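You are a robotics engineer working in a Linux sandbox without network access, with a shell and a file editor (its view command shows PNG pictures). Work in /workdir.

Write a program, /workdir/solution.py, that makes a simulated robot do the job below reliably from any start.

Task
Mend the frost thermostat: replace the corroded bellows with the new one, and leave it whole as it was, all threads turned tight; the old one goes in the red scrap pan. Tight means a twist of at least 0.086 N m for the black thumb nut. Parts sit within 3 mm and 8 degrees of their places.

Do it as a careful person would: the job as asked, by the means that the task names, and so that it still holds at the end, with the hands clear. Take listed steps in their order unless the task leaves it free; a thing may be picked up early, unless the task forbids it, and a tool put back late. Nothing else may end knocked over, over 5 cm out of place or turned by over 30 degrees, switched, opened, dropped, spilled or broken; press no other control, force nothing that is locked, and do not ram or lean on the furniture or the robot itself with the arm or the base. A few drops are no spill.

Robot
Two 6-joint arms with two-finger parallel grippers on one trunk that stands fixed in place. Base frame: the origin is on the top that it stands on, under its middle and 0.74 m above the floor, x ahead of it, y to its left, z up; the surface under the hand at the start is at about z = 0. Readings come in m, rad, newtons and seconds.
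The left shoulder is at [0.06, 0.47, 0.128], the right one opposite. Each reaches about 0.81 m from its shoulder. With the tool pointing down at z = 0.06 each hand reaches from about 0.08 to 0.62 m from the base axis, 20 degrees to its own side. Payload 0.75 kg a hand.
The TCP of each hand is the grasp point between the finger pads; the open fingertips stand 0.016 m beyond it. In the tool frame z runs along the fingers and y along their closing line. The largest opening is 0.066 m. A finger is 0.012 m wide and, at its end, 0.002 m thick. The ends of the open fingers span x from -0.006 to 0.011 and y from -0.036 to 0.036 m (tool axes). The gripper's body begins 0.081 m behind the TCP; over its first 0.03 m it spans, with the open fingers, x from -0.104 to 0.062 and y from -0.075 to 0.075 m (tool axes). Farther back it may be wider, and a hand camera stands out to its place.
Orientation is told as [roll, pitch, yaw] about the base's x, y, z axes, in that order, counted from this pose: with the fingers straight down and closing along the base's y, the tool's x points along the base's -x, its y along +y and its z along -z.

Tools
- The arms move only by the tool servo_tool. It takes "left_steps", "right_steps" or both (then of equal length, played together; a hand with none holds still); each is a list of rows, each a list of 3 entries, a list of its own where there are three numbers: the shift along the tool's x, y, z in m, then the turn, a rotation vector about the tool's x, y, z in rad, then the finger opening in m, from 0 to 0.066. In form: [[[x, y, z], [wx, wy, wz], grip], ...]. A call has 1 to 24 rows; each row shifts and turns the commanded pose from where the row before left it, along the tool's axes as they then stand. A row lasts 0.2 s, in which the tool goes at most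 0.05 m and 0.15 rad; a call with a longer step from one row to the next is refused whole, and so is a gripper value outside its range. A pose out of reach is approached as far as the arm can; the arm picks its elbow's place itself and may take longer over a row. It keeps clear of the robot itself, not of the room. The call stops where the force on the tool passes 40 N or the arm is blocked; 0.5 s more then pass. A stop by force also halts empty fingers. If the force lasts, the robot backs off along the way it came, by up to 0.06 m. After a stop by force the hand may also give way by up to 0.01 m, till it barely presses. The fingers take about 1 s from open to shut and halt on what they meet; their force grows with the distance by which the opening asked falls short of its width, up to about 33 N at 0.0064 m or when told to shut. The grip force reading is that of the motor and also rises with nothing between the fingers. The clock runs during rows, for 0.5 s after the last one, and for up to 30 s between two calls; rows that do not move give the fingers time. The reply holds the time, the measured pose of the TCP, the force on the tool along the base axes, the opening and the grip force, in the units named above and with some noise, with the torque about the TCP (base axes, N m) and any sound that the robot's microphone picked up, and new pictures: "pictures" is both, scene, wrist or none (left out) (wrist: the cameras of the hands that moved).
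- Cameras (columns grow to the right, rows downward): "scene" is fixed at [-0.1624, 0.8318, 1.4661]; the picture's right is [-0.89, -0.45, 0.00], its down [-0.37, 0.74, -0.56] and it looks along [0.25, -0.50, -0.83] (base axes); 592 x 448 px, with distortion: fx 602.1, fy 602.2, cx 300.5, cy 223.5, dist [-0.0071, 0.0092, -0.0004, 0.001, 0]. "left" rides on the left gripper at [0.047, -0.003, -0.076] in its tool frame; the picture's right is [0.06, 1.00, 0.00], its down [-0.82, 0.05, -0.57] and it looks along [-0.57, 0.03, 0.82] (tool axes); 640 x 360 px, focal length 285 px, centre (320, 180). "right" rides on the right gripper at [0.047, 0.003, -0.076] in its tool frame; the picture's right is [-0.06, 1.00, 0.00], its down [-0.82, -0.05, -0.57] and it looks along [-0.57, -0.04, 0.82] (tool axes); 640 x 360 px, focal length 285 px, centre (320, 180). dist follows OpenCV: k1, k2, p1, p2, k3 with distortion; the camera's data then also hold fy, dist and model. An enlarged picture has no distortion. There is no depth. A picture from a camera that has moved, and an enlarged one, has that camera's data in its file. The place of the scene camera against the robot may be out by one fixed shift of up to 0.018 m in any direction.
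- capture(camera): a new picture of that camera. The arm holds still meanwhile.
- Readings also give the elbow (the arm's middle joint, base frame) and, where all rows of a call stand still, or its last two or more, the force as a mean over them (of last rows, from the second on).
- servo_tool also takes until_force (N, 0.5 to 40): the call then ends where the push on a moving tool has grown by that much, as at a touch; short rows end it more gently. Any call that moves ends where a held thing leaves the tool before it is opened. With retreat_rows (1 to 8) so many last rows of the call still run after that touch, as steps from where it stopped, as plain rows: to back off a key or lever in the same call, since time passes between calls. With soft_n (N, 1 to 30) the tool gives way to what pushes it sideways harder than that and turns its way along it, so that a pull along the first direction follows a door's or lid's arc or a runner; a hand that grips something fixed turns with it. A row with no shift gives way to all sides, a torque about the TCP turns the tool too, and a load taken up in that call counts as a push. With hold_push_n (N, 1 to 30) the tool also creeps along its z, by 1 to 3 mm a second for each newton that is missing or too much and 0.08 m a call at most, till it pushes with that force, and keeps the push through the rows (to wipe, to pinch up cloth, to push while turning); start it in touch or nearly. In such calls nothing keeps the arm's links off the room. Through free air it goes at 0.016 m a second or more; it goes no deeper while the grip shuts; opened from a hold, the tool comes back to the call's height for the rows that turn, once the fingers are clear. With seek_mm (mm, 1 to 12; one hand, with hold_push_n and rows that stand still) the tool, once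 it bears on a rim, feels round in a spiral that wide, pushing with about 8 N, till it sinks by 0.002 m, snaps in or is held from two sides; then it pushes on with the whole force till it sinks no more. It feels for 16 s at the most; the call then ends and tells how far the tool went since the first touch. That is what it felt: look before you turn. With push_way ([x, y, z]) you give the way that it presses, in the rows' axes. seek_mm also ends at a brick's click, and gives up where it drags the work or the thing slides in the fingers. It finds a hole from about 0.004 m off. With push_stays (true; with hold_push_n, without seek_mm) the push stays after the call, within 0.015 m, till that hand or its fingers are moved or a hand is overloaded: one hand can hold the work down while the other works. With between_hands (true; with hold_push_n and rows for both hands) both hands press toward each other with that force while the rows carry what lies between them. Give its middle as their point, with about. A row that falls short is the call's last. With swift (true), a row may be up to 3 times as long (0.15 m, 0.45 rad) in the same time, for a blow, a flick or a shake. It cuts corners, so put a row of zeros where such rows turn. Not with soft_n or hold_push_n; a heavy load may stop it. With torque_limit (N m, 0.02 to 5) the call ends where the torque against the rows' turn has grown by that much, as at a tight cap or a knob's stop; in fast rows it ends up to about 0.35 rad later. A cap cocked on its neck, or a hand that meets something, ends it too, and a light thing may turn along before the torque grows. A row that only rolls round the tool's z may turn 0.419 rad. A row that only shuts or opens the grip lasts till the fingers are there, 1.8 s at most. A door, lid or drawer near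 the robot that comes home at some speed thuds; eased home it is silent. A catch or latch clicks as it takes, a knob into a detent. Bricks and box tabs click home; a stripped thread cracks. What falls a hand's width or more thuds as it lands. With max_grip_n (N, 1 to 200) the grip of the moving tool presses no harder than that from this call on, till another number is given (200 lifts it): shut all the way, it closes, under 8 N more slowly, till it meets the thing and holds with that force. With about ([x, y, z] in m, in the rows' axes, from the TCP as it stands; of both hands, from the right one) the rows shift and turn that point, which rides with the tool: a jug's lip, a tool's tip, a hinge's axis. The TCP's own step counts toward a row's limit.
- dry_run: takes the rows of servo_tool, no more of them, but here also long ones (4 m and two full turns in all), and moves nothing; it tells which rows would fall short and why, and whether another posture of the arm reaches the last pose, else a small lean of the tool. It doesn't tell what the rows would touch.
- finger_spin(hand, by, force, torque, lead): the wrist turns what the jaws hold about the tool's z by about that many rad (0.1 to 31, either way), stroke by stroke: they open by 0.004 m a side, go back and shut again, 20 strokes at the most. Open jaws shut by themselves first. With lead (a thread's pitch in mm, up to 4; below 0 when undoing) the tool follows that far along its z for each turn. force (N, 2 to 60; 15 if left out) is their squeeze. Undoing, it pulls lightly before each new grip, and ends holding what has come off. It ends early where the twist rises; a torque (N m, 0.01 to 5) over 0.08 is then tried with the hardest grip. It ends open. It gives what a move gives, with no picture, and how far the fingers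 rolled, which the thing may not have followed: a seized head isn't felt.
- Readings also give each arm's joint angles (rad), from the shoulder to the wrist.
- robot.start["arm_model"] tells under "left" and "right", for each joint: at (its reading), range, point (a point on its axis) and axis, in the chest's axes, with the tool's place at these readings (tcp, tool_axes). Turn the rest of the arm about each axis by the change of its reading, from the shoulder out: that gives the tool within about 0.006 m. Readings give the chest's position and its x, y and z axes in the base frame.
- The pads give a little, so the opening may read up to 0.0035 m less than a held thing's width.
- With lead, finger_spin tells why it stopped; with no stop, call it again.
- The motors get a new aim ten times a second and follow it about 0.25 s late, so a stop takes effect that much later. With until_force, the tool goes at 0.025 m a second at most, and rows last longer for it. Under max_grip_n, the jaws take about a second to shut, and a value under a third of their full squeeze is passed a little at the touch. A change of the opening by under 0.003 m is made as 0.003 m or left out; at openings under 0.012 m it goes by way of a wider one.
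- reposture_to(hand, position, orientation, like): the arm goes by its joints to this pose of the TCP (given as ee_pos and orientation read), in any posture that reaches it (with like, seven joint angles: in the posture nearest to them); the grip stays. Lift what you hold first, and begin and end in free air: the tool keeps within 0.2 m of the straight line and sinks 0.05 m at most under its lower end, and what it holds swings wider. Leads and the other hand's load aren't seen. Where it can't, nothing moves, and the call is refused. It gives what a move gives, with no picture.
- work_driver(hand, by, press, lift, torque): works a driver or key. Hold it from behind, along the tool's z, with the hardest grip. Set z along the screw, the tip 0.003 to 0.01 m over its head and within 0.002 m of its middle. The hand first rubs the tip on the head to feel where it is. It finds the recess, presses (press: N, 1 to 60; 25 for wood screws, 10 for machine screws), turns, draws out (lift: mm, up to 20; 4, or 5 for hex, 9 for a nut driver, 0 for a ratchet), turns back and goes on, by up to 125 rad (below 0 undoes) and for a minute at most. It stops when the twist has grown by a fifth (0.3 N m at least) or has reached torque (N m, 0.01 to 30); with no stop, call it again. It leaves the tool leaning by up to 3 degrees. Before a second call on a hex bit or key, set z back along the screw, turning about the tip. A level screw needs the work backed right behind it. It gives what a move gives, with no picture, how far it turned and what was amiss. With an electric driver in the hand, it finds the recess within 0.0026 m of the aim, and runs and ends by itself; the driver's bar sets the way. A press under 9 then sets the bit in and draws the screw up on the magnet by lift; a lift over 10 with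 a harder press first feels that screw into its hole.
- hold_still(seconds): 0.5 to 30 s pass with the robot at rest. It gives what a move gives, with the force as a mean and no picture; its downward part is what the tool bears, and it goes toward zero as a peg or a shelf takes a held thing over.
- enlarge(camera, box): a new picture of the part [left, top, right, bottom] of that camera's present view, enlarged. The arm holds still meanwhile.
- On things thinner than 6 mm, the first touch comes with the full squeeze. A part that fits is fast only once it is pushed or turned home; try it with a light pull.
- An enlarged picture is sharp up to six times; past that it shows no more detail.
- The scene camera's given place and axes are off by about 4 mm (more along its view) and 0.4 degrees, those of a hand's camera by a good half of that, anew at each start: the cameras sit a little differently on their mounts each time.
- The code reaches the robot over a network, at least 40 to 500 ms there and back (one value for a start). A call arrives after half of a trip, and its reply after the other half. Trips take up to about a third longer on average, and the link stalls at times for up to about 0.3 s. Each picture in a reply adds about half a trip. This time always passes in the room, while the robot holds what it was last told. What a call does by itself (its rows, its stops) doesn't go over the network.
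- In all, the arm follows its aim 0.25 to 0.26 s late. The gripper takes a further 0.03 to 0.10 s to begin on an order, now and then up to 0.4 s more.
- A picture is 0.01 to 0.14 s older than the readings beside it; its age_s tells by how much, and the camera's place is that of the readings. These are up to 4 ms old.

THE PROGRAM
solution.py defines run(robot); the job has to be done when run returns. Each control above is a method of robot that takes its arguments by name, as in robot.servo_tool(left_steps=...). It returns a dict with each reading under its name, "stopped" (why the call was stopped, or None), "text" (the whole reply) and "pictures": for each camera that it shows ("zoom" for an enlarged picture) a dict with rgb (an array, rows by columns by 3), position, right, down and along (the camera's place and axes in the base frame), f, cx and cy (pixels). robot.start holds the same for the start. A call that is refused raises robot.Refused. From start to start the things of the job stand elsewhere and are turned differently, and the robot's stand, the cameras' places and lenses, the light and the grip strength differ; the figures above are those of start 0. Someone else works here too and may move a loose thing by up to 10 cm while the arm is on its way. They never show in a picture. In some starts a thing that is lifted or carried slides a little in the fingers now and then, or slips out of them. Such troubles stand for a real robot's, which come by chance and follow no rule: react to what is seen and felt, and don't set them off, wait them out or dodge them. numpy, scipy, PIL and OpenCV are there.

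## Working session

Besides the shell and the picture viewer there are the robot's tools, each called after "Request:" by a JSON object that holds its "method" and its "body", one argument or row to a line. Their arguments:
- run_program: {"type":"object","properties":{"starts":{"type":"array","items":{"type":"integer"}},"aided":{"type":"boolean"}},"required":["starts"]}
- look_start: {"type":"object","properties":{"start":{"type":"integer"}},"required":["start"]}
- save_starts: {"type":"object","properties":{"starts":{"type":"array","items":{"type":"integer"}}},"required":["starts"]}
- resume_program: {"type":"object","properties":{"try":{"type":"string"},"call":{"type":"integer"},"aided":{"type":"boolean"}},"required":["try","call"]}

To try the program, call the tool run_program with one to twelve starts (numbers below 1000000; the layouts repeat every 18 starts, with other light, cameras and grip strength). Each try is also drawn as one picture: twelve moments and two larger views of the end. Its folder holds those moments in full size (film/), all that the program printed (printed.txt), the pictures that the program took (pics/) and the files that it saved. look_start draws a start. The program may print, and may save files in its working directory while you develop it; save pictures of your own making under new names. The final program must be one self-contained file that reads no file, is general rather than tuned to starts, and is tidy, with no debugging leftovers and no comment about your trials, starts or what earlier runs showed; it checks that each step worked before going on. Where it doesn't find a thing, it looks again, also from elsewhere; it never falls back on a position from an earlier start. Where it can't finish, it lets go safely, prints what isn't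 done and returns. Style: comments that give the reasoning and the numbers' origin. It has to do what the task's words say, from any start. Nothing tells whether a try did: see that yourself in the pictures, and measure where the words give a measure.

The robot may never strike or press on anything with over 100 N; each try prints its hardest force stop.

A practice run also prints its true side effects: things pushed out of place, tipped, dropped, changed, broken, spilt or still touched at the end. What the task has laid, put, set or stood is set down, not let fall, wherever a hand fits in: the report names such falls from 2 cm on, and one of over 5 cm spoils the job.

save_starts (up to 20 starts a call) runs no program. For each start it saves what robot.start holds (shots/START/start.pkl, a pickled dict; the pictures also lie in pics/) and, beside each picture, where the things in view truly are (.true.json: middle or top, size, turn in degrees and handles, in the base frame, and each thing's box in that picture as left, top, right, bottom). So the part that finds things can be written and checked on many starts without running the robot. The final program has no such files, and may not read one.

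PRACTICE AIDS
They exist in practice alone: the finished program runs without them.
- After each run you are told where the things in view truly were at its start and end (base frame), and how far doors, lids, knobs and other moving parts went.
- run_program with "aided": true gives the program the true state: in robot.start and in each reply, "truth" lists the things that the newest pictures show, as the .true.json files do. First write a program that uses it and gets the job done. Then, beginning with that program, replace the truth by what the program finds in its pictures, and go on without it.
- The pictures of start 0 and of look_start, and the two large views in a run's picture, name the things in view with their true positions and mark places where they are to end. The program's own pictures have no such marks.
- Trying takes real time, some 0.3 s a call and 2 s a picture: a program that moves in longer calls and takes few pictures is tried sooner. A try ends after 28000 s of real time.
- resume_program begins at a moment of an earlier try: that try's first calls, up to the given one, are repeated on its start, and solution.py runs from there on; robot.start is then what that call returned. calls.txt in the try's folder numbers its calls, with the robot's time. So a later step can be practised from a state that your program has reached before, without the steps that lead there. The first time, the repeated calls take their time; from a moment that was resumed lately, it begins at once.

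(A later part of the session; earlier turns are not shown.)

Request:
{"method": "run_program", "body": {
  "starts": [612,614,617,618,620,622,624,625,626,627,628,629],
  "aided": true
}}

```text
start 612: the program ran to its end; ended at 1464 s after 809 calls; force stops 0; side effects: none; picture: runs/082_start612/film.png
truly, at the start (base frame, m): thermostat wall plate middle [0.13, 0.006, 0.025], turned -73.0 degrees; new bellows middle [0.194, 0.198, 0.015], turned -117.0 degrees; vented cover middle [0.13, 0.006, 0.034], turned -73.0 degrees; temperature knob middle [0.132, -0.002, 0.067], turned -73.0 degrees; red scrap pan top [0.18, -0.158, 0.004], turned 83.0 degrees; spares tray middle [0.194, 0.198, 0.012], turned -117.0 degrees; leaflet middle [0.571, 0.02, 0.133], turned -109.0 degrees; scrap pan middle [0.18, -0.158, 0.015], turned 83.0 degrees
truly, at the end (base frame, m): thermostat wall plate middle [0.126, 0.006, 0.025], turned -73.0 degrees; new bellows middle [0.128, -0.002, 0.022], turned -100.0 degrees; vented cover middle [0.126, 0.006, 0.034], turned -73.0 degrees; temperature knob middle [0.128, -0.002, 0.067], turned -72.0 degrees; corroded bellows middle [0.18, -0.159, 0.015], turned -125.0 degrees; red scrap pan top [0.18, -0.159, 0.004], turned 83.0 degrees; spares tray middle [0.194, 0.198, 0.012], turned -117.0 degrees; scrap pan middle [0.18, -0.159, 0.015], turned 83.0 degrees
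troubles 1 ['The thermostat is mended.']

start 614: the program ran to its end; ended at 1502 s after 756 calls; force stops 0; side effects: none; picture: runs/082_start614/film.png
truly, at the start (base frame, m): thermostat wall plate middle [0.369, 0.053, 0.025], turned -54.0 degrees; new bellows middle [0.159, 0.23, 0.015], turned -121.0 degrees; vented cover middle [0.369, 0.053, 0.034], turned -54.0 degrees; temperature knob middle [0.374, 0.046, 0.067], turned -54.0 degrees; red scrap pan top [0.29, -0.22, 0.004], turned -90.0 degrees; scrap pan middle [0.29, -0.22, 0.015], turned -90.0 degrees; leaflet middle [0.595, 0.099, 0.133], turned -102.0 degrees; spares tray middle [0.159, 0.23, 0.012], turned -121.0 degrees
truly, at the end (base frame, m): thermostat wall plate middle [0.37, 0.054, 0.025], turned -55.0 degrees; new bellows middle [0.375, 0.047, 0.022], turned -114.0 degrees; vented cover middle [0.37, 0.054, 0.034], turned -55.0 degrees; temperature knob middle [0.374, 0.047, 0.067], turned -55.0 degrees; corroded bellows middle [0.289, -0.217, 0.015], turned -178.0 degrees; red scrap pan top [0.29, -0.22, 0.004], turned -90.0 degrees; spares tray middle [0.159, 0.23, 0.012], turned -121.0 degrees; scrap pan middle [0.29, -0.22, 0.015], turned -90.0 degrees
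troubles 0 ['The thermostat is mended.']

start 617: the program ran to its end; ended at 1601 s after 679 calls; force stops 0; side effects: none; picture: runs/082_start617/film.png
truly, at the start (base frame, m): thermostat wall plate middle [0.334, -0.006, 0.025], turned -96.0 degrees; new bellows middle [0.274, 0.172, 0.015], turned -91.0 degrees; vented cover middle [0.334, -0.006, 0.034], turned -96.0 degrees; temperature knob middle [0.334, -0.014, 0.067], turned -96.0 degrees; red scrap pan top [0.29, -0.27, 0.004], turned -90.0 degrees; spares tray middle [0.274, 0.172, 0.012], turned -91.0 degrees; scrap pan middle [0.29, -0.27, 0.015], turned -90.0 degrees; leaflet middle [0.633, 0.096, 0.133], turned -93.0 degrees
truly, at the end (base frame, m): thermostat wall plate middle [0.329, -0.013, 0.025], turned -102.0 degrees; new bellows middle [0.327, -0.021, 0.022], turned -44.0 degrees; switch bridge middle [0.327, -0.021, 0.05], turned -103.0 degrees; black thumb nut middle [0.335, 0.016, 0.046], turned -168.0 degrees; vented cover middle [0.329, -0.013, 0.034], turned -102.0 degrees; temperature knob middle [0.327, -0.021, 0.067], turned -102.0 degrees; corroded bellows middle [0.289, -0.268, 0.015], turned -120.0 degrees; red scrap pan top [0.29, -0.27, 0.004], turned -90.0 degrees; scrap pan middle [0.29, -0.27, 0.015], turned -90.0 degrees; spares tray middle [0.274, 0.172, 0.012], turned -91.0 degrees
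troubles 0 ['The thermostat is mended.']

start 618: the program ran to its end; ended at 1440 s after 714 calls; force stops 0; side effects: none; picture: runs/082_start618/film.png
truly, at the start (base frame, m): thermostat wall plate middle [0.177, -0.027, 0.025], turned 50.0 degrees; new bellows middle [0.116, -0.241, 0.015], turned 99.0 degrees; vented cover middle [0.177, -0.027, 0.034], turned 50.0 degrees; temperature knob middle [0.182, -0.021, 0.067], turned 50.0 degrees; spares tray middle [0.116, -0.241, 0.012], turned 99.0 degrees; scrap pan middle [0.06, 0.27, 0.015], turned 90.0 degrees
truly, at the end (base frame, m): thermostat wall plate middle [0.172, -0.027, 0.025], turned 49.0 degrees; new bellows middle [0.177, -0.021, 0.022], turned 84.0 degrees; switch bridge middle [0.177, -0.021, 0.05], turned 49.0 degrees; vented cover middle [0.172, -0.027, 0.034], turned 49.0 degrees; temperature knob middle [0.177, -0.021, 0.067], turned 49.0 degrees; corroded bellows middle [0.059, 0.271, 0.015], turned 33.0 degrees; red scrap pan top [0.06, 0.27, 0.004], turned 90.0 degrees; spares tray middle [0.116, -0.241, 0.012], turned 99.0 degrees; scrap pan middle [0.06, 0.27, 0.015], turned 90.0 degrees
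troubles 0 ['The thermostat is mended.']

start 620: the program ran to its end; ended at 1786 s after 770 calls; force stops 0; side effects: none; picture: runs/082_start620/film.png
truly, at the start (base frame, m): thermostat wall plate middle [0.387, -0.002, 0.025], turned -109.0 degrees; new bellows middle [0.203, 0.208, 0.015], turned -76.0 degrees; vented cover middle [0.387, -0.002, 0.034], turned -109.0 degrees; temperature knob middle [0.385, -0.009, 0.067], turned -109.0 degrees; red scrap pan top [0.29, -0.27, 0.004], turned -90.0 degrees; spares tray middle [0.203, 0.208, 0.012], turned -76.0 degrees; scrap pan middle [0.29, -0.27, 0.015], turned -90.0 degrees; leaflet middle [0.613, -0.101, 0.133], turned -85.0 degrees
truly, at the end (base frame, m): thermostat wall plate middle [0.388, -0.004, 0.025], turned -109.0 degrees; vented cover middle [0.388, -0.004, 0.034], turned -109.0 degrees; temperature knob middle [0.385, -0.011, 0.067], turned -111.0 degrees; corroded bellows middle [0.287, -0.267, 0.015], turned 150.0 degrees; red scrap pan top [0.29, -0.27, 0.004], turned -90.0 degrees; scrap pan middle [0.29, -0.27, 0.015], turned -90.0 degrees; spares tray middle [0.203, 0.208, 0.012], turned -76.0 degrees
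troubles 2 ['The thermostat is mended.']

start 622: the program ran to its end; ended at 1669 s after 878 calls; force stops 0; side effects: none; picture: runs/082_start622/film.png
truly, at the start (base frame, m): thermostat wall plate middle [0.093, 0.049, 0.025], turned -87.0 degrees; new bellows middle [-0.006, 0.287, 0.015], turned -57.0 degrees; vented cover middle [0.093, 0.049, 0.034], turned -87.0 degrees; temperature knob middle [0.093, 0.042, 0.067], turned -87.0 degrees; red scrap pan top [0.04, -0.27, 0.004], turned -90.0 degrees; leaflet middle [0.323, 0.077, 0.133], turned -74.0 degrees; scrap pan middle [0.04, -0.27, 0.015], turned -90.0 degrees
truly, at the end (base frame, m): thermostat wall plate middle [0.094, 0.049, 0.025], turned -85.0 degrees; switch bridge middle [0.095, 0.041, 0.05], turned -86.0 degrees; vented cover middle [0.094, 0.049, 0.034], turned -86.0 degrees; temperature knob middle [0.095, 0.041, 0.067], turned -86.0 degrees; corroded bellows middle [0.04, -0.271, 0.015], turned -28.0 degrees; red scrap pan top [0.04, -0.27, 0.004], turned -90.0 degrees; scrap pan middle [0.04, -0.27, 0.015], turned -90.0 degrees; spares tray middle [-0.006, 0.287, 0.012], turned -57.0 degrees; leaflet middle [0.323, 0.077, 0.133], turned -74.0 degrees
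troubles 1 ['The thermostat is mended.']

start 624: the program ran to its end; ended at 1445 s after 702 calls; force stops 0; side effects: none; picture: runs/082_start624/film.png
truly, at the start (base frame, m): thermostat wall plate middle [0.176, 0.023, 0.025], turned -116.0 degrees; new bellows middle [0.068, 0.279, 0.015], turned -67.0 degrees; vented cover middle [0.176, 0.023, 0.034], turned -116.0 degrees; temperature knob middle [0.173, 0.016, 0.067], turned -116.0 degrees; leaflet middle [0.379, -0.003, 0.133], turned -88.0 degrees; scrap pan middle [0.09, -0.22, 0.015], turned -90.0 degrees; spares tray middle [0.068, 0.279, 0.012], turned -67.0 degrees
truly, at the end (base frame, m): thermostat wall plate middle [0.178, 0.022, 0.025], turned -116.0 degrees; new bellows middle [0.175, 0.015, 0.022], turned -93.0 degrees; switch bridge middle [0.174, 0.015, 0.05], turned -115.0 degrees; vented cover middle [0.178, 0.022, 0.034], turned -116.0 degrees; temperature knob middle [0.174, 0.015, 0.067], turned -118.0 degrees; corroded bellows middle [0.092, -0.197, 0.015], turned -118.0 degrees; red scrap pan top [0.09, -0.22, 0.004], turned -90.0 degrees; spares tray middle [0.068, 0.279, 0.012], turned -67.0 degrees; scrap pan middle [0.09, -0.22, 0.015], turned -90.0 degrees
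troubles 0 ['The thermostat is mended.']

start 625: the program ran to its end; ended at 1781 s after 789 calls; force stops 0; side effects: none; picture: runs/082_start625/film.png
truly, at the start (base frame, m): thermostat wall plate middle [0.26, -0.099, 0.025], turned -76.0 degrees; new bellows middle [0.159, 0.18, 0.015], turned -76.0 degrees; vented cover middle [0.26, -0.099, 0.034], turned -76.0 degrees; temperature knob middle [0.262, -0.107, 0.067], turned -76.0 degrees; red scrap pan top [0.24, -0.32, 0.004], turned -90.0 degrees; scrap pan middle [0.24, -0.32, 0.015], turned -90.0 degrees; spares tray middle [0.159, 0.18, 0.012], turned -76.0 degrees
truly, at the end (base frame, m): thermostat wall plate middle [0.255, -0.099, 0.025], turned -75.0 degrees; new bellows middle [0.257, -0.106, 0.022], turned 171.0 degrees; switch bridge middle [0.257, -0.106, 0.05], turned -76.0 degrees; black thumb nut middle [0.247, -0.07, 0.046], turned -97.0 degrees; black thumb nut middle [0.267, -0.143, 0.046], turned -111.0 degrees; vented cover middle [0.255, -0.099, 0.034], turned -76.0 degrees; temperature knob middle [0.257, -0.106, 0.067], turned -74.0 degrees; corroded bellows middle [0.238, -0.319, 0.015], turned -90.0 degrees; red scrap pan top [0.24, -0.32, 0.004], turned -90.0 degrees; scrap pan middle [0.24, -0.32, 0.015], turned -90.0 degrees; spares tray middle [0.159, 0.18, 0.012], turned -76.0 degrees
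troubles 8 ['The thermostat is mended.']

start 626: the program ran to its end; ended at 1248 s after 672 calls; force stops 0; side effects: none; picture: runs/082_start626/film.png
truly, at the start (base frame, m): thermostat wall plate middle [0.287, 0.075, 0.025], turned -112.0 degrees; new bellows middle [0.076, 0.241, 0.015], turned -69.0 degrees; vented cover middle [0.287, 0.075, 0.034], turned -112.0 degrees; temperature knob middle [0.284, 0.067, 0.067], turned -112.0 degrees; red scrap pan top [0.14, -0.17, 0.004], turned -90.0 degrees; scrap pan middle [0.14, -0.17, 0.015], turned -90.0 degrees; leaflet middle [0.529, 0.179, 0.133], turned -92.0 degrees; spares tray middle [0.076, 0.241, 0.012], turned -69.0 degrees
truly, at the end (base frame, m): thermostat wall plate middle [0.286, 0.074, 0.025], turned -114.0 degrees; vented cover middle [0.286, 0.074, 0.034], turned -114.0 degrees; temperature knob middle [0.282, 0.066, 0.067], turned -115.0 degrees; corroded bellows middle [0.148, -0.169, 0.015], turned 0.0 degrees; red scrap pan top [0.14, -0.17, 0.004], turned -90.0 degrees; spares tray middle [0.076, 0.241, 0.012], turned -69.0 degrees; scrap pan middle [0.14, -0.17, 0.015], turned -90.0 degrees; leaflet middle [0.529, 0.179, 0.133], turned -92.0 degrees
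troubles 2 ['The thermostat is mended.']

start 627: the program ran to its end; ended at 1432 s after 698 calls; force stops 0; side effects: none; picture: runs/082_start627/film.png
truly, at the start (base frame, m): thermostat wall plate middle [0.244, -0.035, 0.025], turned -137.0 degrees; new bellows middle [0.19, 0.2, 0.015], turned -105.0 degrees; vented cover middle [0.244, -0.035, 0.034], turned -137.0 degrees; temperature knob middle [0.238, -0.041, 0.067], turned -137.0 degrees; red scrap pan top [0.29, -0.32, 0.004], turned -90.0 degrees; spares tray middle [0.19, 0.2, 0.012], turned -105.0 degrees; scrap pan middle [0.29, -0.32, 0.015], turned -90.0 degrees; leaflet middle [0.58, -0.111, 0.133], turned -85.0 degrees
truly, at the end (base frame, m): thermostat wall plate middle [0.244, -0.035, 0.025], turned -137.0 degrees; new bellows middle [0.238, -0.04, 0.022], turned -152.0 degrees; switch bridge middle [0.238, -0.04, 0.05], turned -138.0 degrees; black thumb nut middle [0.266, -0.014, 0.046], turned -170.0 degrees; black thumb nut middle [0.21, -0.066, 0.046], turned -174.0 degrees; vented cover middle [0.244, -0.035, 0.034], turned -137.0 degrees; temperature knob middle [0.238, -0.04, 0.067], turned -137.0 degrees; corroded bellows middle [0.291, -0.319, 0.015], turned -180.0 degrees; red scrap pan top [0.29, -0.32, 0.004], turned -90.0 degrees; scrap pan middle [0.29, -0.32, 0.015], turned -90.0 degrees; spares tray middle [0.19, 0.2, 0.012], turned -105.0 degrees
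troubles 0 ['The thermostat is mended.']

start 628: the program ran to its end; ended at 1270 s after 680 calls; force stops 0; side effects: none; picture: runs/082_start628/film.png
truly, at the start (base frame, m): thermostat wall plate middle [0.289, -0.1, 0.025], turned -85.0 degrees; new bellows middle [0.422, 0.217, 0.015], turned -54.0 degrees; vented cover middle [0.289, -0.1, 0.034], turned -85.0 degrees; temperature knob middle [0.289, -0.108, 0.067], turned -85.0 degrees; red scrap pan top [0.29, -0.32, 0.004], turned -90.0 degrees; scrap pan middle [0.29, -0.32, 0.015], turned -90.0 degrees; spares tray middle [0.422, 0.217, 0.012], turned -54.0 degrees; leaflet middle [0.589, -0.123, 0.133], turned -109.0 degrees
truly, at the end (base frame, m): thermostat wall plate middle [0.272, -0.114, 0.025], turned -91.0 degrees; new bellows middle [0.272, -0.123, 0.022], turned -25.0 degrees; switch bridge middle [0.272, -0.122, 0.05], turned -92.0 degrees; black thumb nut middle [0.272, -0.16, 0.046], turned -88.0 degrees; vented cover middle [0.272, -0.114, 0.034], turned -91.0 degrees; temperature knob middle [0.272, -0.122, 0.067], turned -92.0 degrees; corroded bellows middle [0.289, -0.319, 0.015], turned -90.0 degrees; red scrap pan top [0.29, -0.32, 0.004], turned -90.0 degrees; scrap pan middle [0.29, -0.32, 0.015], turned -90.0 degrees; spares tray middle [0.422, 0.217, 0.012], turned -54.0 degrees
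troubles 0 ['The thermostat is mended.']

start 629: the program ran to its end; ended at 1445 s after 790 calls; force stops 0; side effects: none; picture: runs/082_start629/film.png
truly, at the start (base frame, m): thermostat wall plate middle [0.137, -0.024, 0.025], turned 168.0 degrees; new bellows middle [0.019, -0.232, 0.015], turned 104.0 degrees; vented cover middle [0.137, -0.024, 0.034], turned 168.0 degrees; temperature knob middle [0.129, -0.022, 0.067], turned 168.0 degrees; red scrap pan top [0.06, 0.17, 0.004], turned 90.0 degrees; scrap pan middle [0.06, 0.17, 0.015], turned 90.0 degrees; spares tray middle [0.019, -0.232, 0.012], turned 104.0 degrees
truly, at the end (base frame, m): thermostat wall plate middle [0.138, -0.025, 0.025], turned 168.0 degrees; black thumb nut middle [0.167, -0.031, 0.046], turned 177.0 degrees; black thumb nut middle [0.093, -0.016, 0.046], turned 155.0 degrees; vented cover middle [0.138, -0.025, 0.034], turned 169.0 degrees; temperature knob middle [0.13, -0.023, 0.067], turned 167.0 degrees; corroded bellows middle [0.06, 0.169, 0.015], turned 149.0 degrees; red scrap pan top [0.06, 0.17, 0.004], turned 90.0 degrees; spares tray middle [0.019, -0.232, 0.012], turned 104.0 degrees; scrap pan middle [0.06, 0.17, 0.015], turned 90.0 degrees
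troubles 1 ['The thermostat is mended.']
```

```bash
cd /workdir; ls; grep "STEP\|TROUBLE" runs/082_start625/dev.txt | cut -c1-220
```

```text
__pycache__
dev
pics
runs
shots
solution.py
src
start0
STEP 0 find the things real 0
STEP 1 see them from close by real 49
STEP 2 take off the knob real 122
STEP 3 take off the cover real 346
STEP 4 undo one nut real 557
STEP 5 undo the other nut real 967
STEP 6 take off the bridge real 1397
STEP 7 put the old bellows in the pan real 1452
   TROUBLE the scrap pan is not where it was
STEP 8 clear the plate real 1580
STEP 9 seat the new bellows real 1580
   TROUBLE the thermostat is not where it was
   TROUBLE the thermostat is not where it was
   TROUBLE the thermostat is not where it was
   TROUBLE the thermostat is not where it was
   TROUBLE the thermostat is not where it was
   TROUBLE the thermostat is not where it was
   TROUBLE the thermostat is not where it was
STEP 10 put the bridge back real 2018
STEP 11 screw on one nut real 2077
STEP 12 screw on the other nut real 2474
STEP 13 check the inside real 2942
STEP 14 put the cover back real 2949
STEP 15 put the knob back real 3031
STEP 16 leave the thermostat where it stood real 3135
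STEP 17 stand down real 3135
```

```bash
cd /workdir; for s in 612 620 622 626 629; do echo == $s; grep "TROUBLE" runs/082_start$s/dev.txt | cut -c1-220; done; wc -l dev/src/* 2>/dev/null || ls dev
```

```text
== 612
   TROUBLE something has slipped from the left hand
== 620
   TROUBLE the knob is not where it was
   TROUBLE the knob is not where it was
== 622
   TROUBLE the bridge is not where it was
== 626
   TROUBLE the knob is not where it was
   TROUBLE the knob is not where it was
== 629
   TROUBLE the scrap pan is not where it was
b.sh
brief.sh
bundle.py
cal.pkl
cal.py
cal2.py
cal3.py
cal4.py
clean.sh
crop.py
dial1.py
dial2.py
dims.py
drift.py
drop.py
e1.py
e10.py
e11.py
e12.py
e13.py
e14.py
e15.py
e16.py
e17.py
e18.py
e19.py
e2.py
e20.py
e21.py
e22.py
e3.py
e4.py
e5.py
e6.py
e7.py
e8.py
e9.py
f1.py
fliptest.py
h.py
holdtest.py
holdtest2.py
hook.py
i1.py
i2.py
i3.py
i4.py
i5.py
inserr.py
kall.sh
kin.py
kin_extra.py
knobseq.py
lay.py
lib.py
lift1.py
lifttest.py
loctest.py
m0.py
mk.sh
mkstate.py
mont.py
moved.py
nt.py
nutlog.py
plot.py
r1.py
r2.py
replay.py
s1.py
s2.py
s3.py
s4.py
s5.py
shares.py
show.sh
solution_078.py
src_052
src_053
src_054
src_059
src_060
src_062
src_063
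src_064
src_070
src_078
src_082
src_old
src_pre_ctx8
st.py
stress.py
sub.py
sv.py
sv2.py
t1.py
t2.py
t3.py
tones.py
v0.py
v1.py
why.py
why2.py
x0.py
x1.py
```

```bash
cd /workdir; awk '/STEP 7/,/STEP 10/' runs/082_start625/dev.txt | cut -c1-260 | head -150
```

```text
STEP 7 put the old bellows in the pan real 1452
  p74 c327 r thermo 0.85 n=237 d=-0.1,-0.2,0.4 0.1 e 4,-0,0 -0
   hover 0.1,1.7,2.5 0.32,0.29,0.02 -0.1,-1.3,-0.5,0.1,0.1,-0.2
   shut corroded bellows 0.0370
  p75 c334 r bellow 0.96 n=84 d=-0.5,0.5,-0.9 0.8 e 5,0,0 -0
  p75 c334 r pan FAIL 0.46 n=212 d=-0.0,0.0,-0.0 0.0 e 5,-12,-0 -91
  p75 c334 r pan FAIL 0.31 n=217 d=-0.0,0.0,-0.0 0.0 e 5,-12,-0 -91
   TROUBLE the scrap pan is not where it was
     rank scrap pan 0.99 0.90 b0.07 t0 242,-325,0 | 0.99 0.90 b0.07 t0 242,-325,0 | 0.51 0.40 b0.10 t0 245,-333,-0 5
     rank scrap pan 1.01 0.92 b0.07 t0 242,-323,0 | 1.01 0.92 b0.07 t0 242,-323,0 | 0.91 0.83 b0.06 t0 247,-306,-0 4
     rank scrap pan 0.96 0.79 b0.14 t0 243,-310,0 | 0.96 0.79 b0.13 t0 243,-310,0 | 0.93 0.81 b0.10 t0 240,-331,0 21
     rank scrap pan 0.91 0.74 b0.14 t0 243,-313,0 | 0.91 0.74 b0.13 t0 243,-313,0 | 0.75 0.61 b0.11 t0 243,-328,-0 8
     rank scrap pan 0.87 0.63 b0.14 t0 243,-314,0 | 0.87 0.63 b0.13 t0 243,-314,0 | 0.77 0.51 b0.11 t0 243,-326,-0 4
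     rank scrap pan 0.76 0.63 b0.10 t0 243,-306,0 | 0.76 0.63 b0.10 t0 243,-306,0 | 0.73 0.62 b0.07 t0 244,-340,-0 21
     rank scrap pan 0.77 0.63 b0.10 t0 244,-310,0 | 0.74 0.64 b0.07 t0 246,-336,-0 | 0.74 0.64 b0.07 t0 246,-336,-0 8
     rank scrap pan 0.80 0.58 b0.07 t0 247,-330,-0 | 0.80 0.58 b0.07 t0 247,-330,-0 | 0.69 0.44 b0.11 t0 237,-305,0 8
     rank scrap pan 0.90 0.74 b0.12 t0 242,-313,0 | 0.90 0.74 b0.12 t0 242,-313,0 | 0.84 0.70 b0.10 t0 246,-330,-0 21
     rank scrap pan 1.00 0.84 b0.12 t0 241,-317,0 | 1.00 0.84 b0.12 t0 241,-317,0 | 0.84 0.69 b0.11 t0 247,-318,-0 8
     rank scrap pan 1.07 0.75 b0.12 t0 242,-318,0 | 1.06 0.75 b0.12 t0 242,-318,0 | 0.47 0.25 b0.11 t0 248,-321,-0 8
  p84 c347 l pan 0.75 n=982 d=-1.2,-0.1,0.5 0.1 e 2,1,0 -180
  p85 c349 r bellow 0.92 n=84 d=-0.0,0.1,0.0 0.3 e 4,0,-0 -1
  p85 c349 r pan 0.98 n=222 d=-1.0,-0.1,0.2 0.1 e 2,-0,0 -180
  p86 c351 r bellow 0.96 n=84 d=0.1,-0.1,0.0 0.1 e 5,-0,0 -0
     lower -> -1.8,0.8,-1.3 0.37,0.64,-0.33 F -1.9,-0.6,18.1
  p87 c355 r bellow 0.98 n=79 d=-0.4,0.3,-1.4 0.0 e 5,1,-1 -0
MARK 8 call 355 t 856.4
STEP 8 clear the plate real 1580
MARK 9 call 355 t 856.4
STEP 9 seat the new bellows real 1580
  p88 c358 l bellow 0.97 n=96 d=-0.5,1.5,0.1 0.1 e 1,-0,2 76
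   hover -1.7,1.8,-6.4 0.99,0.61,-0.22 -0.06,-0.64,-0.67,0.25,0.00,-0.50
  p89 c360 l bellow 0.98 n=109 d=-0.2,0.1,-0.1 0.1 e 0,-1,2 76
   hover 0.2,1.5,-0.1 0.30,-0.18,0.51 -0.09,-0.72,-0.70,0.13,0.25,-0.13
   shut new bellows 0.0369
  p90 c368 l bellow 0.98 n=140 d=0.1,0.1,-1.0 0.3 e 1,1,1 76
  p91 c370 l bellow 0.98 n=137 d=-0.1,-0.1,-0.6 0.7 e 2,0,0 79
  p91 c370 l thermo 0.85 n=235 d=-0.1,-3.9,-0.5 0.7 e 6,-0,0 -0
  p92 c375 l bellow 0.98 n=136 d=-0.0,-0.0,-0.2 0.3 e 6,1,-0 80
  p92 c375 l thermo FAIL 0.47 n=60 d=0.0,0.0,0.0 0.0 e 6,-0,0 -0
  p92 c375 l thermo FAIL 0.47 n=60 d=0.0,0.0,0.0 0.0 e 6,-0,0 -0
   TROUBLE the thermostat is not where it was
     rank thermostat 1.06 0.89 b0.15 t0 262,-101,0 | 0.60 0.45 b0.13 t0 262,-100,0 | 0.35 0.27 b0.06 t0 256,-75,0 5
     rank thermostat 1.06 0.89 b0.15 t0 262,-101,0 | 0.60 0.45 b0.13 t0 262,-101,0 | 0.38 0.28 b0.08 t0 252,-62,0 4
     rank thermostat 1.13 0.84 b0.15 t0 262,-102,0 | 0.75 0.50 b0.13 t0 262,-101,0 2
  p95 c380 r thermo 0.85 n=514 d=-0.4,0.3,1.3 0.1 e 6,-0,0 -1
  p96 c382 l bellow 0.98 n=139 d=0.0,-0.0,-0.1 0.2 e 6,0,0 80
   [384] reposture_to None | 
  p97 c386 l bellow 0.98 n=132 d=0.1,0.0,-0.1 0.1 e 6,1,-0 79
  p97 c386 l thermo 0.90 n=248 d=0.2,-0.7,-0.3 0.5 e 6,-1,0 -0
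  p98 c391 l bellow 0.98 n=137 d=-0.1,-0.0,-0.1 0.1 e 6,0,0 82
  p98 c391 l thermo FAIL 0.59 n=66 d=-0.0,0.0,0.0 0.0 e 6,-1,0 -0
  p98 c391 l thermo FAIL 0.59 n=66 d=-0.0,0.0,0.0 0.0 e 6,-1,0 -0
   TROUBLE the thermostat is not where it was
     rank thermostat 1.09 0.92 b0.15 t0 261,-102,0 | 0.58 0.43 b0.13 t0 261,-102,-0 | 0.35 0.27 b0.06 t0 255,-80,0 7
     rank thermostat 1.09 0.92 b0.15 t0 261,-102,0 | 0.58 0.43 b0.13 t0 261,-102,-0 | 0.34 0.26 b0.06 t0 255,-81,0 4
     rank thermostat 1.16 0.91 b0.15 t0 261,-102,0 | 0.69 0.47 b0.13 t0 262,-102,0 2
  p101 c396 r thermo 0.91 n=480 d=0.2,0.1,0.3 0.1 e 6,-0,0 -1
  p102 c398 l bellow 0.98 n=138 d=0.0,-0.0,-0.0 0.1 e 6,-0,0 82
   [400] reposture_to None | 
  p103 c402 l bellow 0.98 n=129 d=0.0,-0.0,0.0 0.1 e 6,0,0 82
  p103 c402 l thermo 0.93 n=212 d=0.7,0.6,0.3 0.1 e 6,-1,0 -1
  p104 c407 l bellow 0.98 n=135 d=-0.0,-0.0,-0.1 0.1 e 6,0,-0 82
  p104 c407 l thermo FAIL 0.60 n=70 d=-0.0,0.0,0.0 0.0 e 6,-1,0 -1
  p104 c407 l thermo FAIL 0.60 n=69 d=-0.0,0.0,0.0 0.0 e 6,-1,0 -1
   TROUBLE the thermostat is not where it was
     rank thermostat 1.09 0.92 b0.14 t0 261,-102,0 | 0.55 0.40 b0.12 t0 261,-102,-0 | 0.35 0.25 b0.08 t0 256,-82,0 5
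     rank thermostat 1.08 0.92 b0.14 t0 261,-102,0 | 0.53 0.39 b0.12 t0 261,-102,-0 | 0.24 0.16 b0.06 t0 255,-79,0 4
     rank thermostat 1.14 0.87 b0.14 t0 262,-102,0 1
  p107 c412 r thermo 0.87 n=473 d=0.1,0.0,0.2 0.1 e 6,-0,0 -1
  p108 c414 l bellow 0.98 n=138 d=0.0,-0.0,0.0 0.1 e 6,-0,0 82
   [416] reposture_to None | 
  p109 c418 l bellow 0.98 n=135 d=0.0,-0.0,0.0 0.1 e 6,-0,-0 83
  p109 c418 l thermo 0.93 n=215 d=0.2,0.1,-0.2 0.1 e 6,-1,0 0
  p110 c423 l bellow 0.98 n=135 d=-0.0,-0.0,-0.0 0.1 e 6,-0,-1 83
  p110 c423 l thermo FAIL 0.52 n=62 d=0.0,0.0,0.0 0.0 e 6,-1,0 0
  p110 c423 l thermo FAIL 0.59 n=61 d=0.0,0.0,0.0 0.0 e 6,-1,0 0
   TROUBLE the thermostat is not where it was
     rank thermostat 1.10 0.92 b0.15 t0 262,-103,0 | 0.59 0.44 b0.13 t0 262,-103,-0 | 0.38 0.29 b0.06 t0 256,-82,0 7
     rank thermostat 1.10 0.92 b0.15 t0 262,-103,-0 | 0.60 0.44 b0.13 t0 262,-103,-0 4
     rank thermostat 1.18 0.89 b0.15 t0 263,-103,0 | 0.75 0.49 b0.13 t0 263,-103,-0 2
  p113 c428 r thermo 0.89 n=534 d=0.1,-0.0,0.1 0.1 e 7,-1,0 0
  p114 c430 l bellow 0.98 n=138 d=0.0,-0.0,0.0 0.1 e 6,0,0 83
  p115 c432 l bellow 0.97 n=134 d=0.0,0.0,0.0 0.1 e 6,0,-0 83
  p115 c432 l thermo 0.85 n=227 d=-0.4,-0.2,0.1 0.2 e 6,-1,0 0
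  p116 c437 l bellow 0.98 n=135 d=-0.0,-0.0,0.0 0.0 e 6,-0,-0 83
  p116 c437 l thermo FAIL 0.47 n=63 d=0.0,0.0,0.0 0.0 e 6,-1,0 0
  p116 c437 l thermo FAIL 0.39 n=65 d=0.0,0.0,0.0 0.0 e 6,-1,0 0
   TROUBLE the thermostat is not where it was
     rank thermostat 1.10 0.92 b0.15 t0 262,-103,0 | 0.60 0.45 b0.13 t0 262,-103,-0 | 0.37 0.29 b0.05 t0 248,-52,0 7
     rank thermostat 1.10 0.92 b0.15 t0 262,-103,0 | 0.59 0.43 b0.13 t0 262,-103,-0 | 0.35 0.27 b0.05 t0 248,-50,0 5
     rank thermostat 1.15 0.87 b0.15 t0 262,-102,0 | 0.72 0.48 b0.13 t0 262,-102,-0 2
  p119 c442 r thermo 0.88 n=501 d=0.1,0.0,0.1 0.1 e 6,-1,0 0
  p120 c444 l bellow 0.98 n=137 d=-0.0,-0.0,0.0 0.1 e 6,-0,-1 83
   [446] reposture_to None | 
  p121 c448 l bellow 0.80 n=132 d=-0.0,-0.0,0.0 0.0 e 6,-0,-0 83
  p121 c448 l thermo 0.94 n=220 d=0.7,0.2,0.0 0.1 e 6,-1,0 0
  p122 c453 l bellow 0.98 n=136 d=-0.0,-0.0,-0.0 0.0 e 6,1,-0 83
  p122 c453 l thermo FAIL 0.42 n=62 d=-0.0,0.0,-0.0 0.0 e 6,-1,0 0
  p122 c453 l thermo FAIL 0.42 n=61 d=-0.0,0.0,-0.0 0.0 e 6,-1,0 0
   TROUBLE the thermostat is not where it was
     rank thermostat 1.06 0.89 b0.15 t0 262,-103,0 | 0.58 0.43 b0.13 t0 262,-103,-0 3
     rank thermostat 1.06 0.89 b0.15 t0 262,-103,0 | 0.57 0.42 b0.13 t0 262,-103,-0 2
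     rank thermostat 1.17 0.89 b0.15 t0 262,-103,0 | 0.73 0.47 b0.13 t0 262,-103,-0 2
  p125 c458 r thermo 0.88 n=521 d=0.1,0.0,0.1 0.1 e 6,-1,0 0
  p126 c460 l bellow 0.98 n=138 d=0.0,-0.0,0.0 0.1 e 6,0,-0 83
   [462] reposture_to None | 
  p127 c464 l bellow 0.88 n=133 d=0.0,0.0,0.1 0.0 e 5,-0,1 83
  p127 c464 l thermo 0.94 n=219 d=-0.2,-0.1,-0.1 0.1 e 6,-1,0 0
  p128 c469 l bellow 0.98 n=138 d=-0.0,-0.0,-0.0 0.0 e 6,-0,0 83
  p128 c469 l thermo FAIL 0.47 n=61 d=0.0,0.0,0.0 0.0 e 6,-1,0 0
  p128 c469 l thermo FAIL 0.47 n=61 d=0.0,0.0,0.0 0.0 e 6,-1,0 0
   TROUBLE the thermostat is not where it was
     rank thermostat 1.08 0.90 b0.15 t0 262,-102,-0 | 0.59 0.44 b0.13 t0 262,-102,-0 | 0.39 0.30 b0.06 t0 256,-80,0 5
     rank thermostat 1.07 0.90 b0.15 t0 262,-102,-0 | 0.59 0.44 b0.13 t0 262,-102,-0 | 0.42 0.31 b0.08 t0 252,-66,0 4
     rank thermostat 1.15 0.90 b0.15 t0 262,-102,0 | 0.70 0.47 b0.13 t0 262,-102,-0 2
  p131 c474 r thermo 0.90 n=526 d=0.1,0.0,0.1 0.0 e 6,-0,0 0
  p132 c476 l bellow 0.98 n=137 d=0.0,-0.0,-0.0 0.0 e 6,-0,-0 83
   [478] reposture_to None | 
  p133 c480 l bellow 0.97 n=137 d=-0.0,-0.0,0.0 0.0 e 6,0,-1 83
  p133 c480 l thermo 0.93 n=201 d=-0.2,0.5,-0.5 0.4 e 6,-0,0 0
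  p134 c485 l bellow 0.98 n=138 d=0.0,-0.0,-0.0 0.1 e 6,0,-0 83
  p134 c485 l thermo 0.84 n=45 d=0.1,0.4,0.5 0.1 e 6,-0,0 0
      come_down 0.11,-0.00,0.65 0.20,0.20,0.07
  p135 c488 l bellow 0.97 n=136 d=-0.1,-0.0,0.1 0.1 e 5,-0,-0 83
  p135 c488 l thermo 0.81 n=163 d=-0.1,-0.4,-0.5 0.4 e 5,-0,0 0
   insert 0.1,0.4,3.3 0.02,-0.49,-0.12 F 0.2,-2.6,8.8
   seated 3.2 -3.3,8.1,9.6
  p136 c492 l thermo 0.95 n=269 d=1.2,0.5,0.5 0.2 e 5,2,0 0
  p136 c492 l bellow 0.93 n=116 d=-0.3,-0.0,0.3 1.1 e 5,1,0 83
   placed new bellows True 0.93 -0.02,0.19,0.37 0.2,1.3,-30.1
MARK 10 call 492 t 1128.7
STEP 10 put the bridge back real 2018
```

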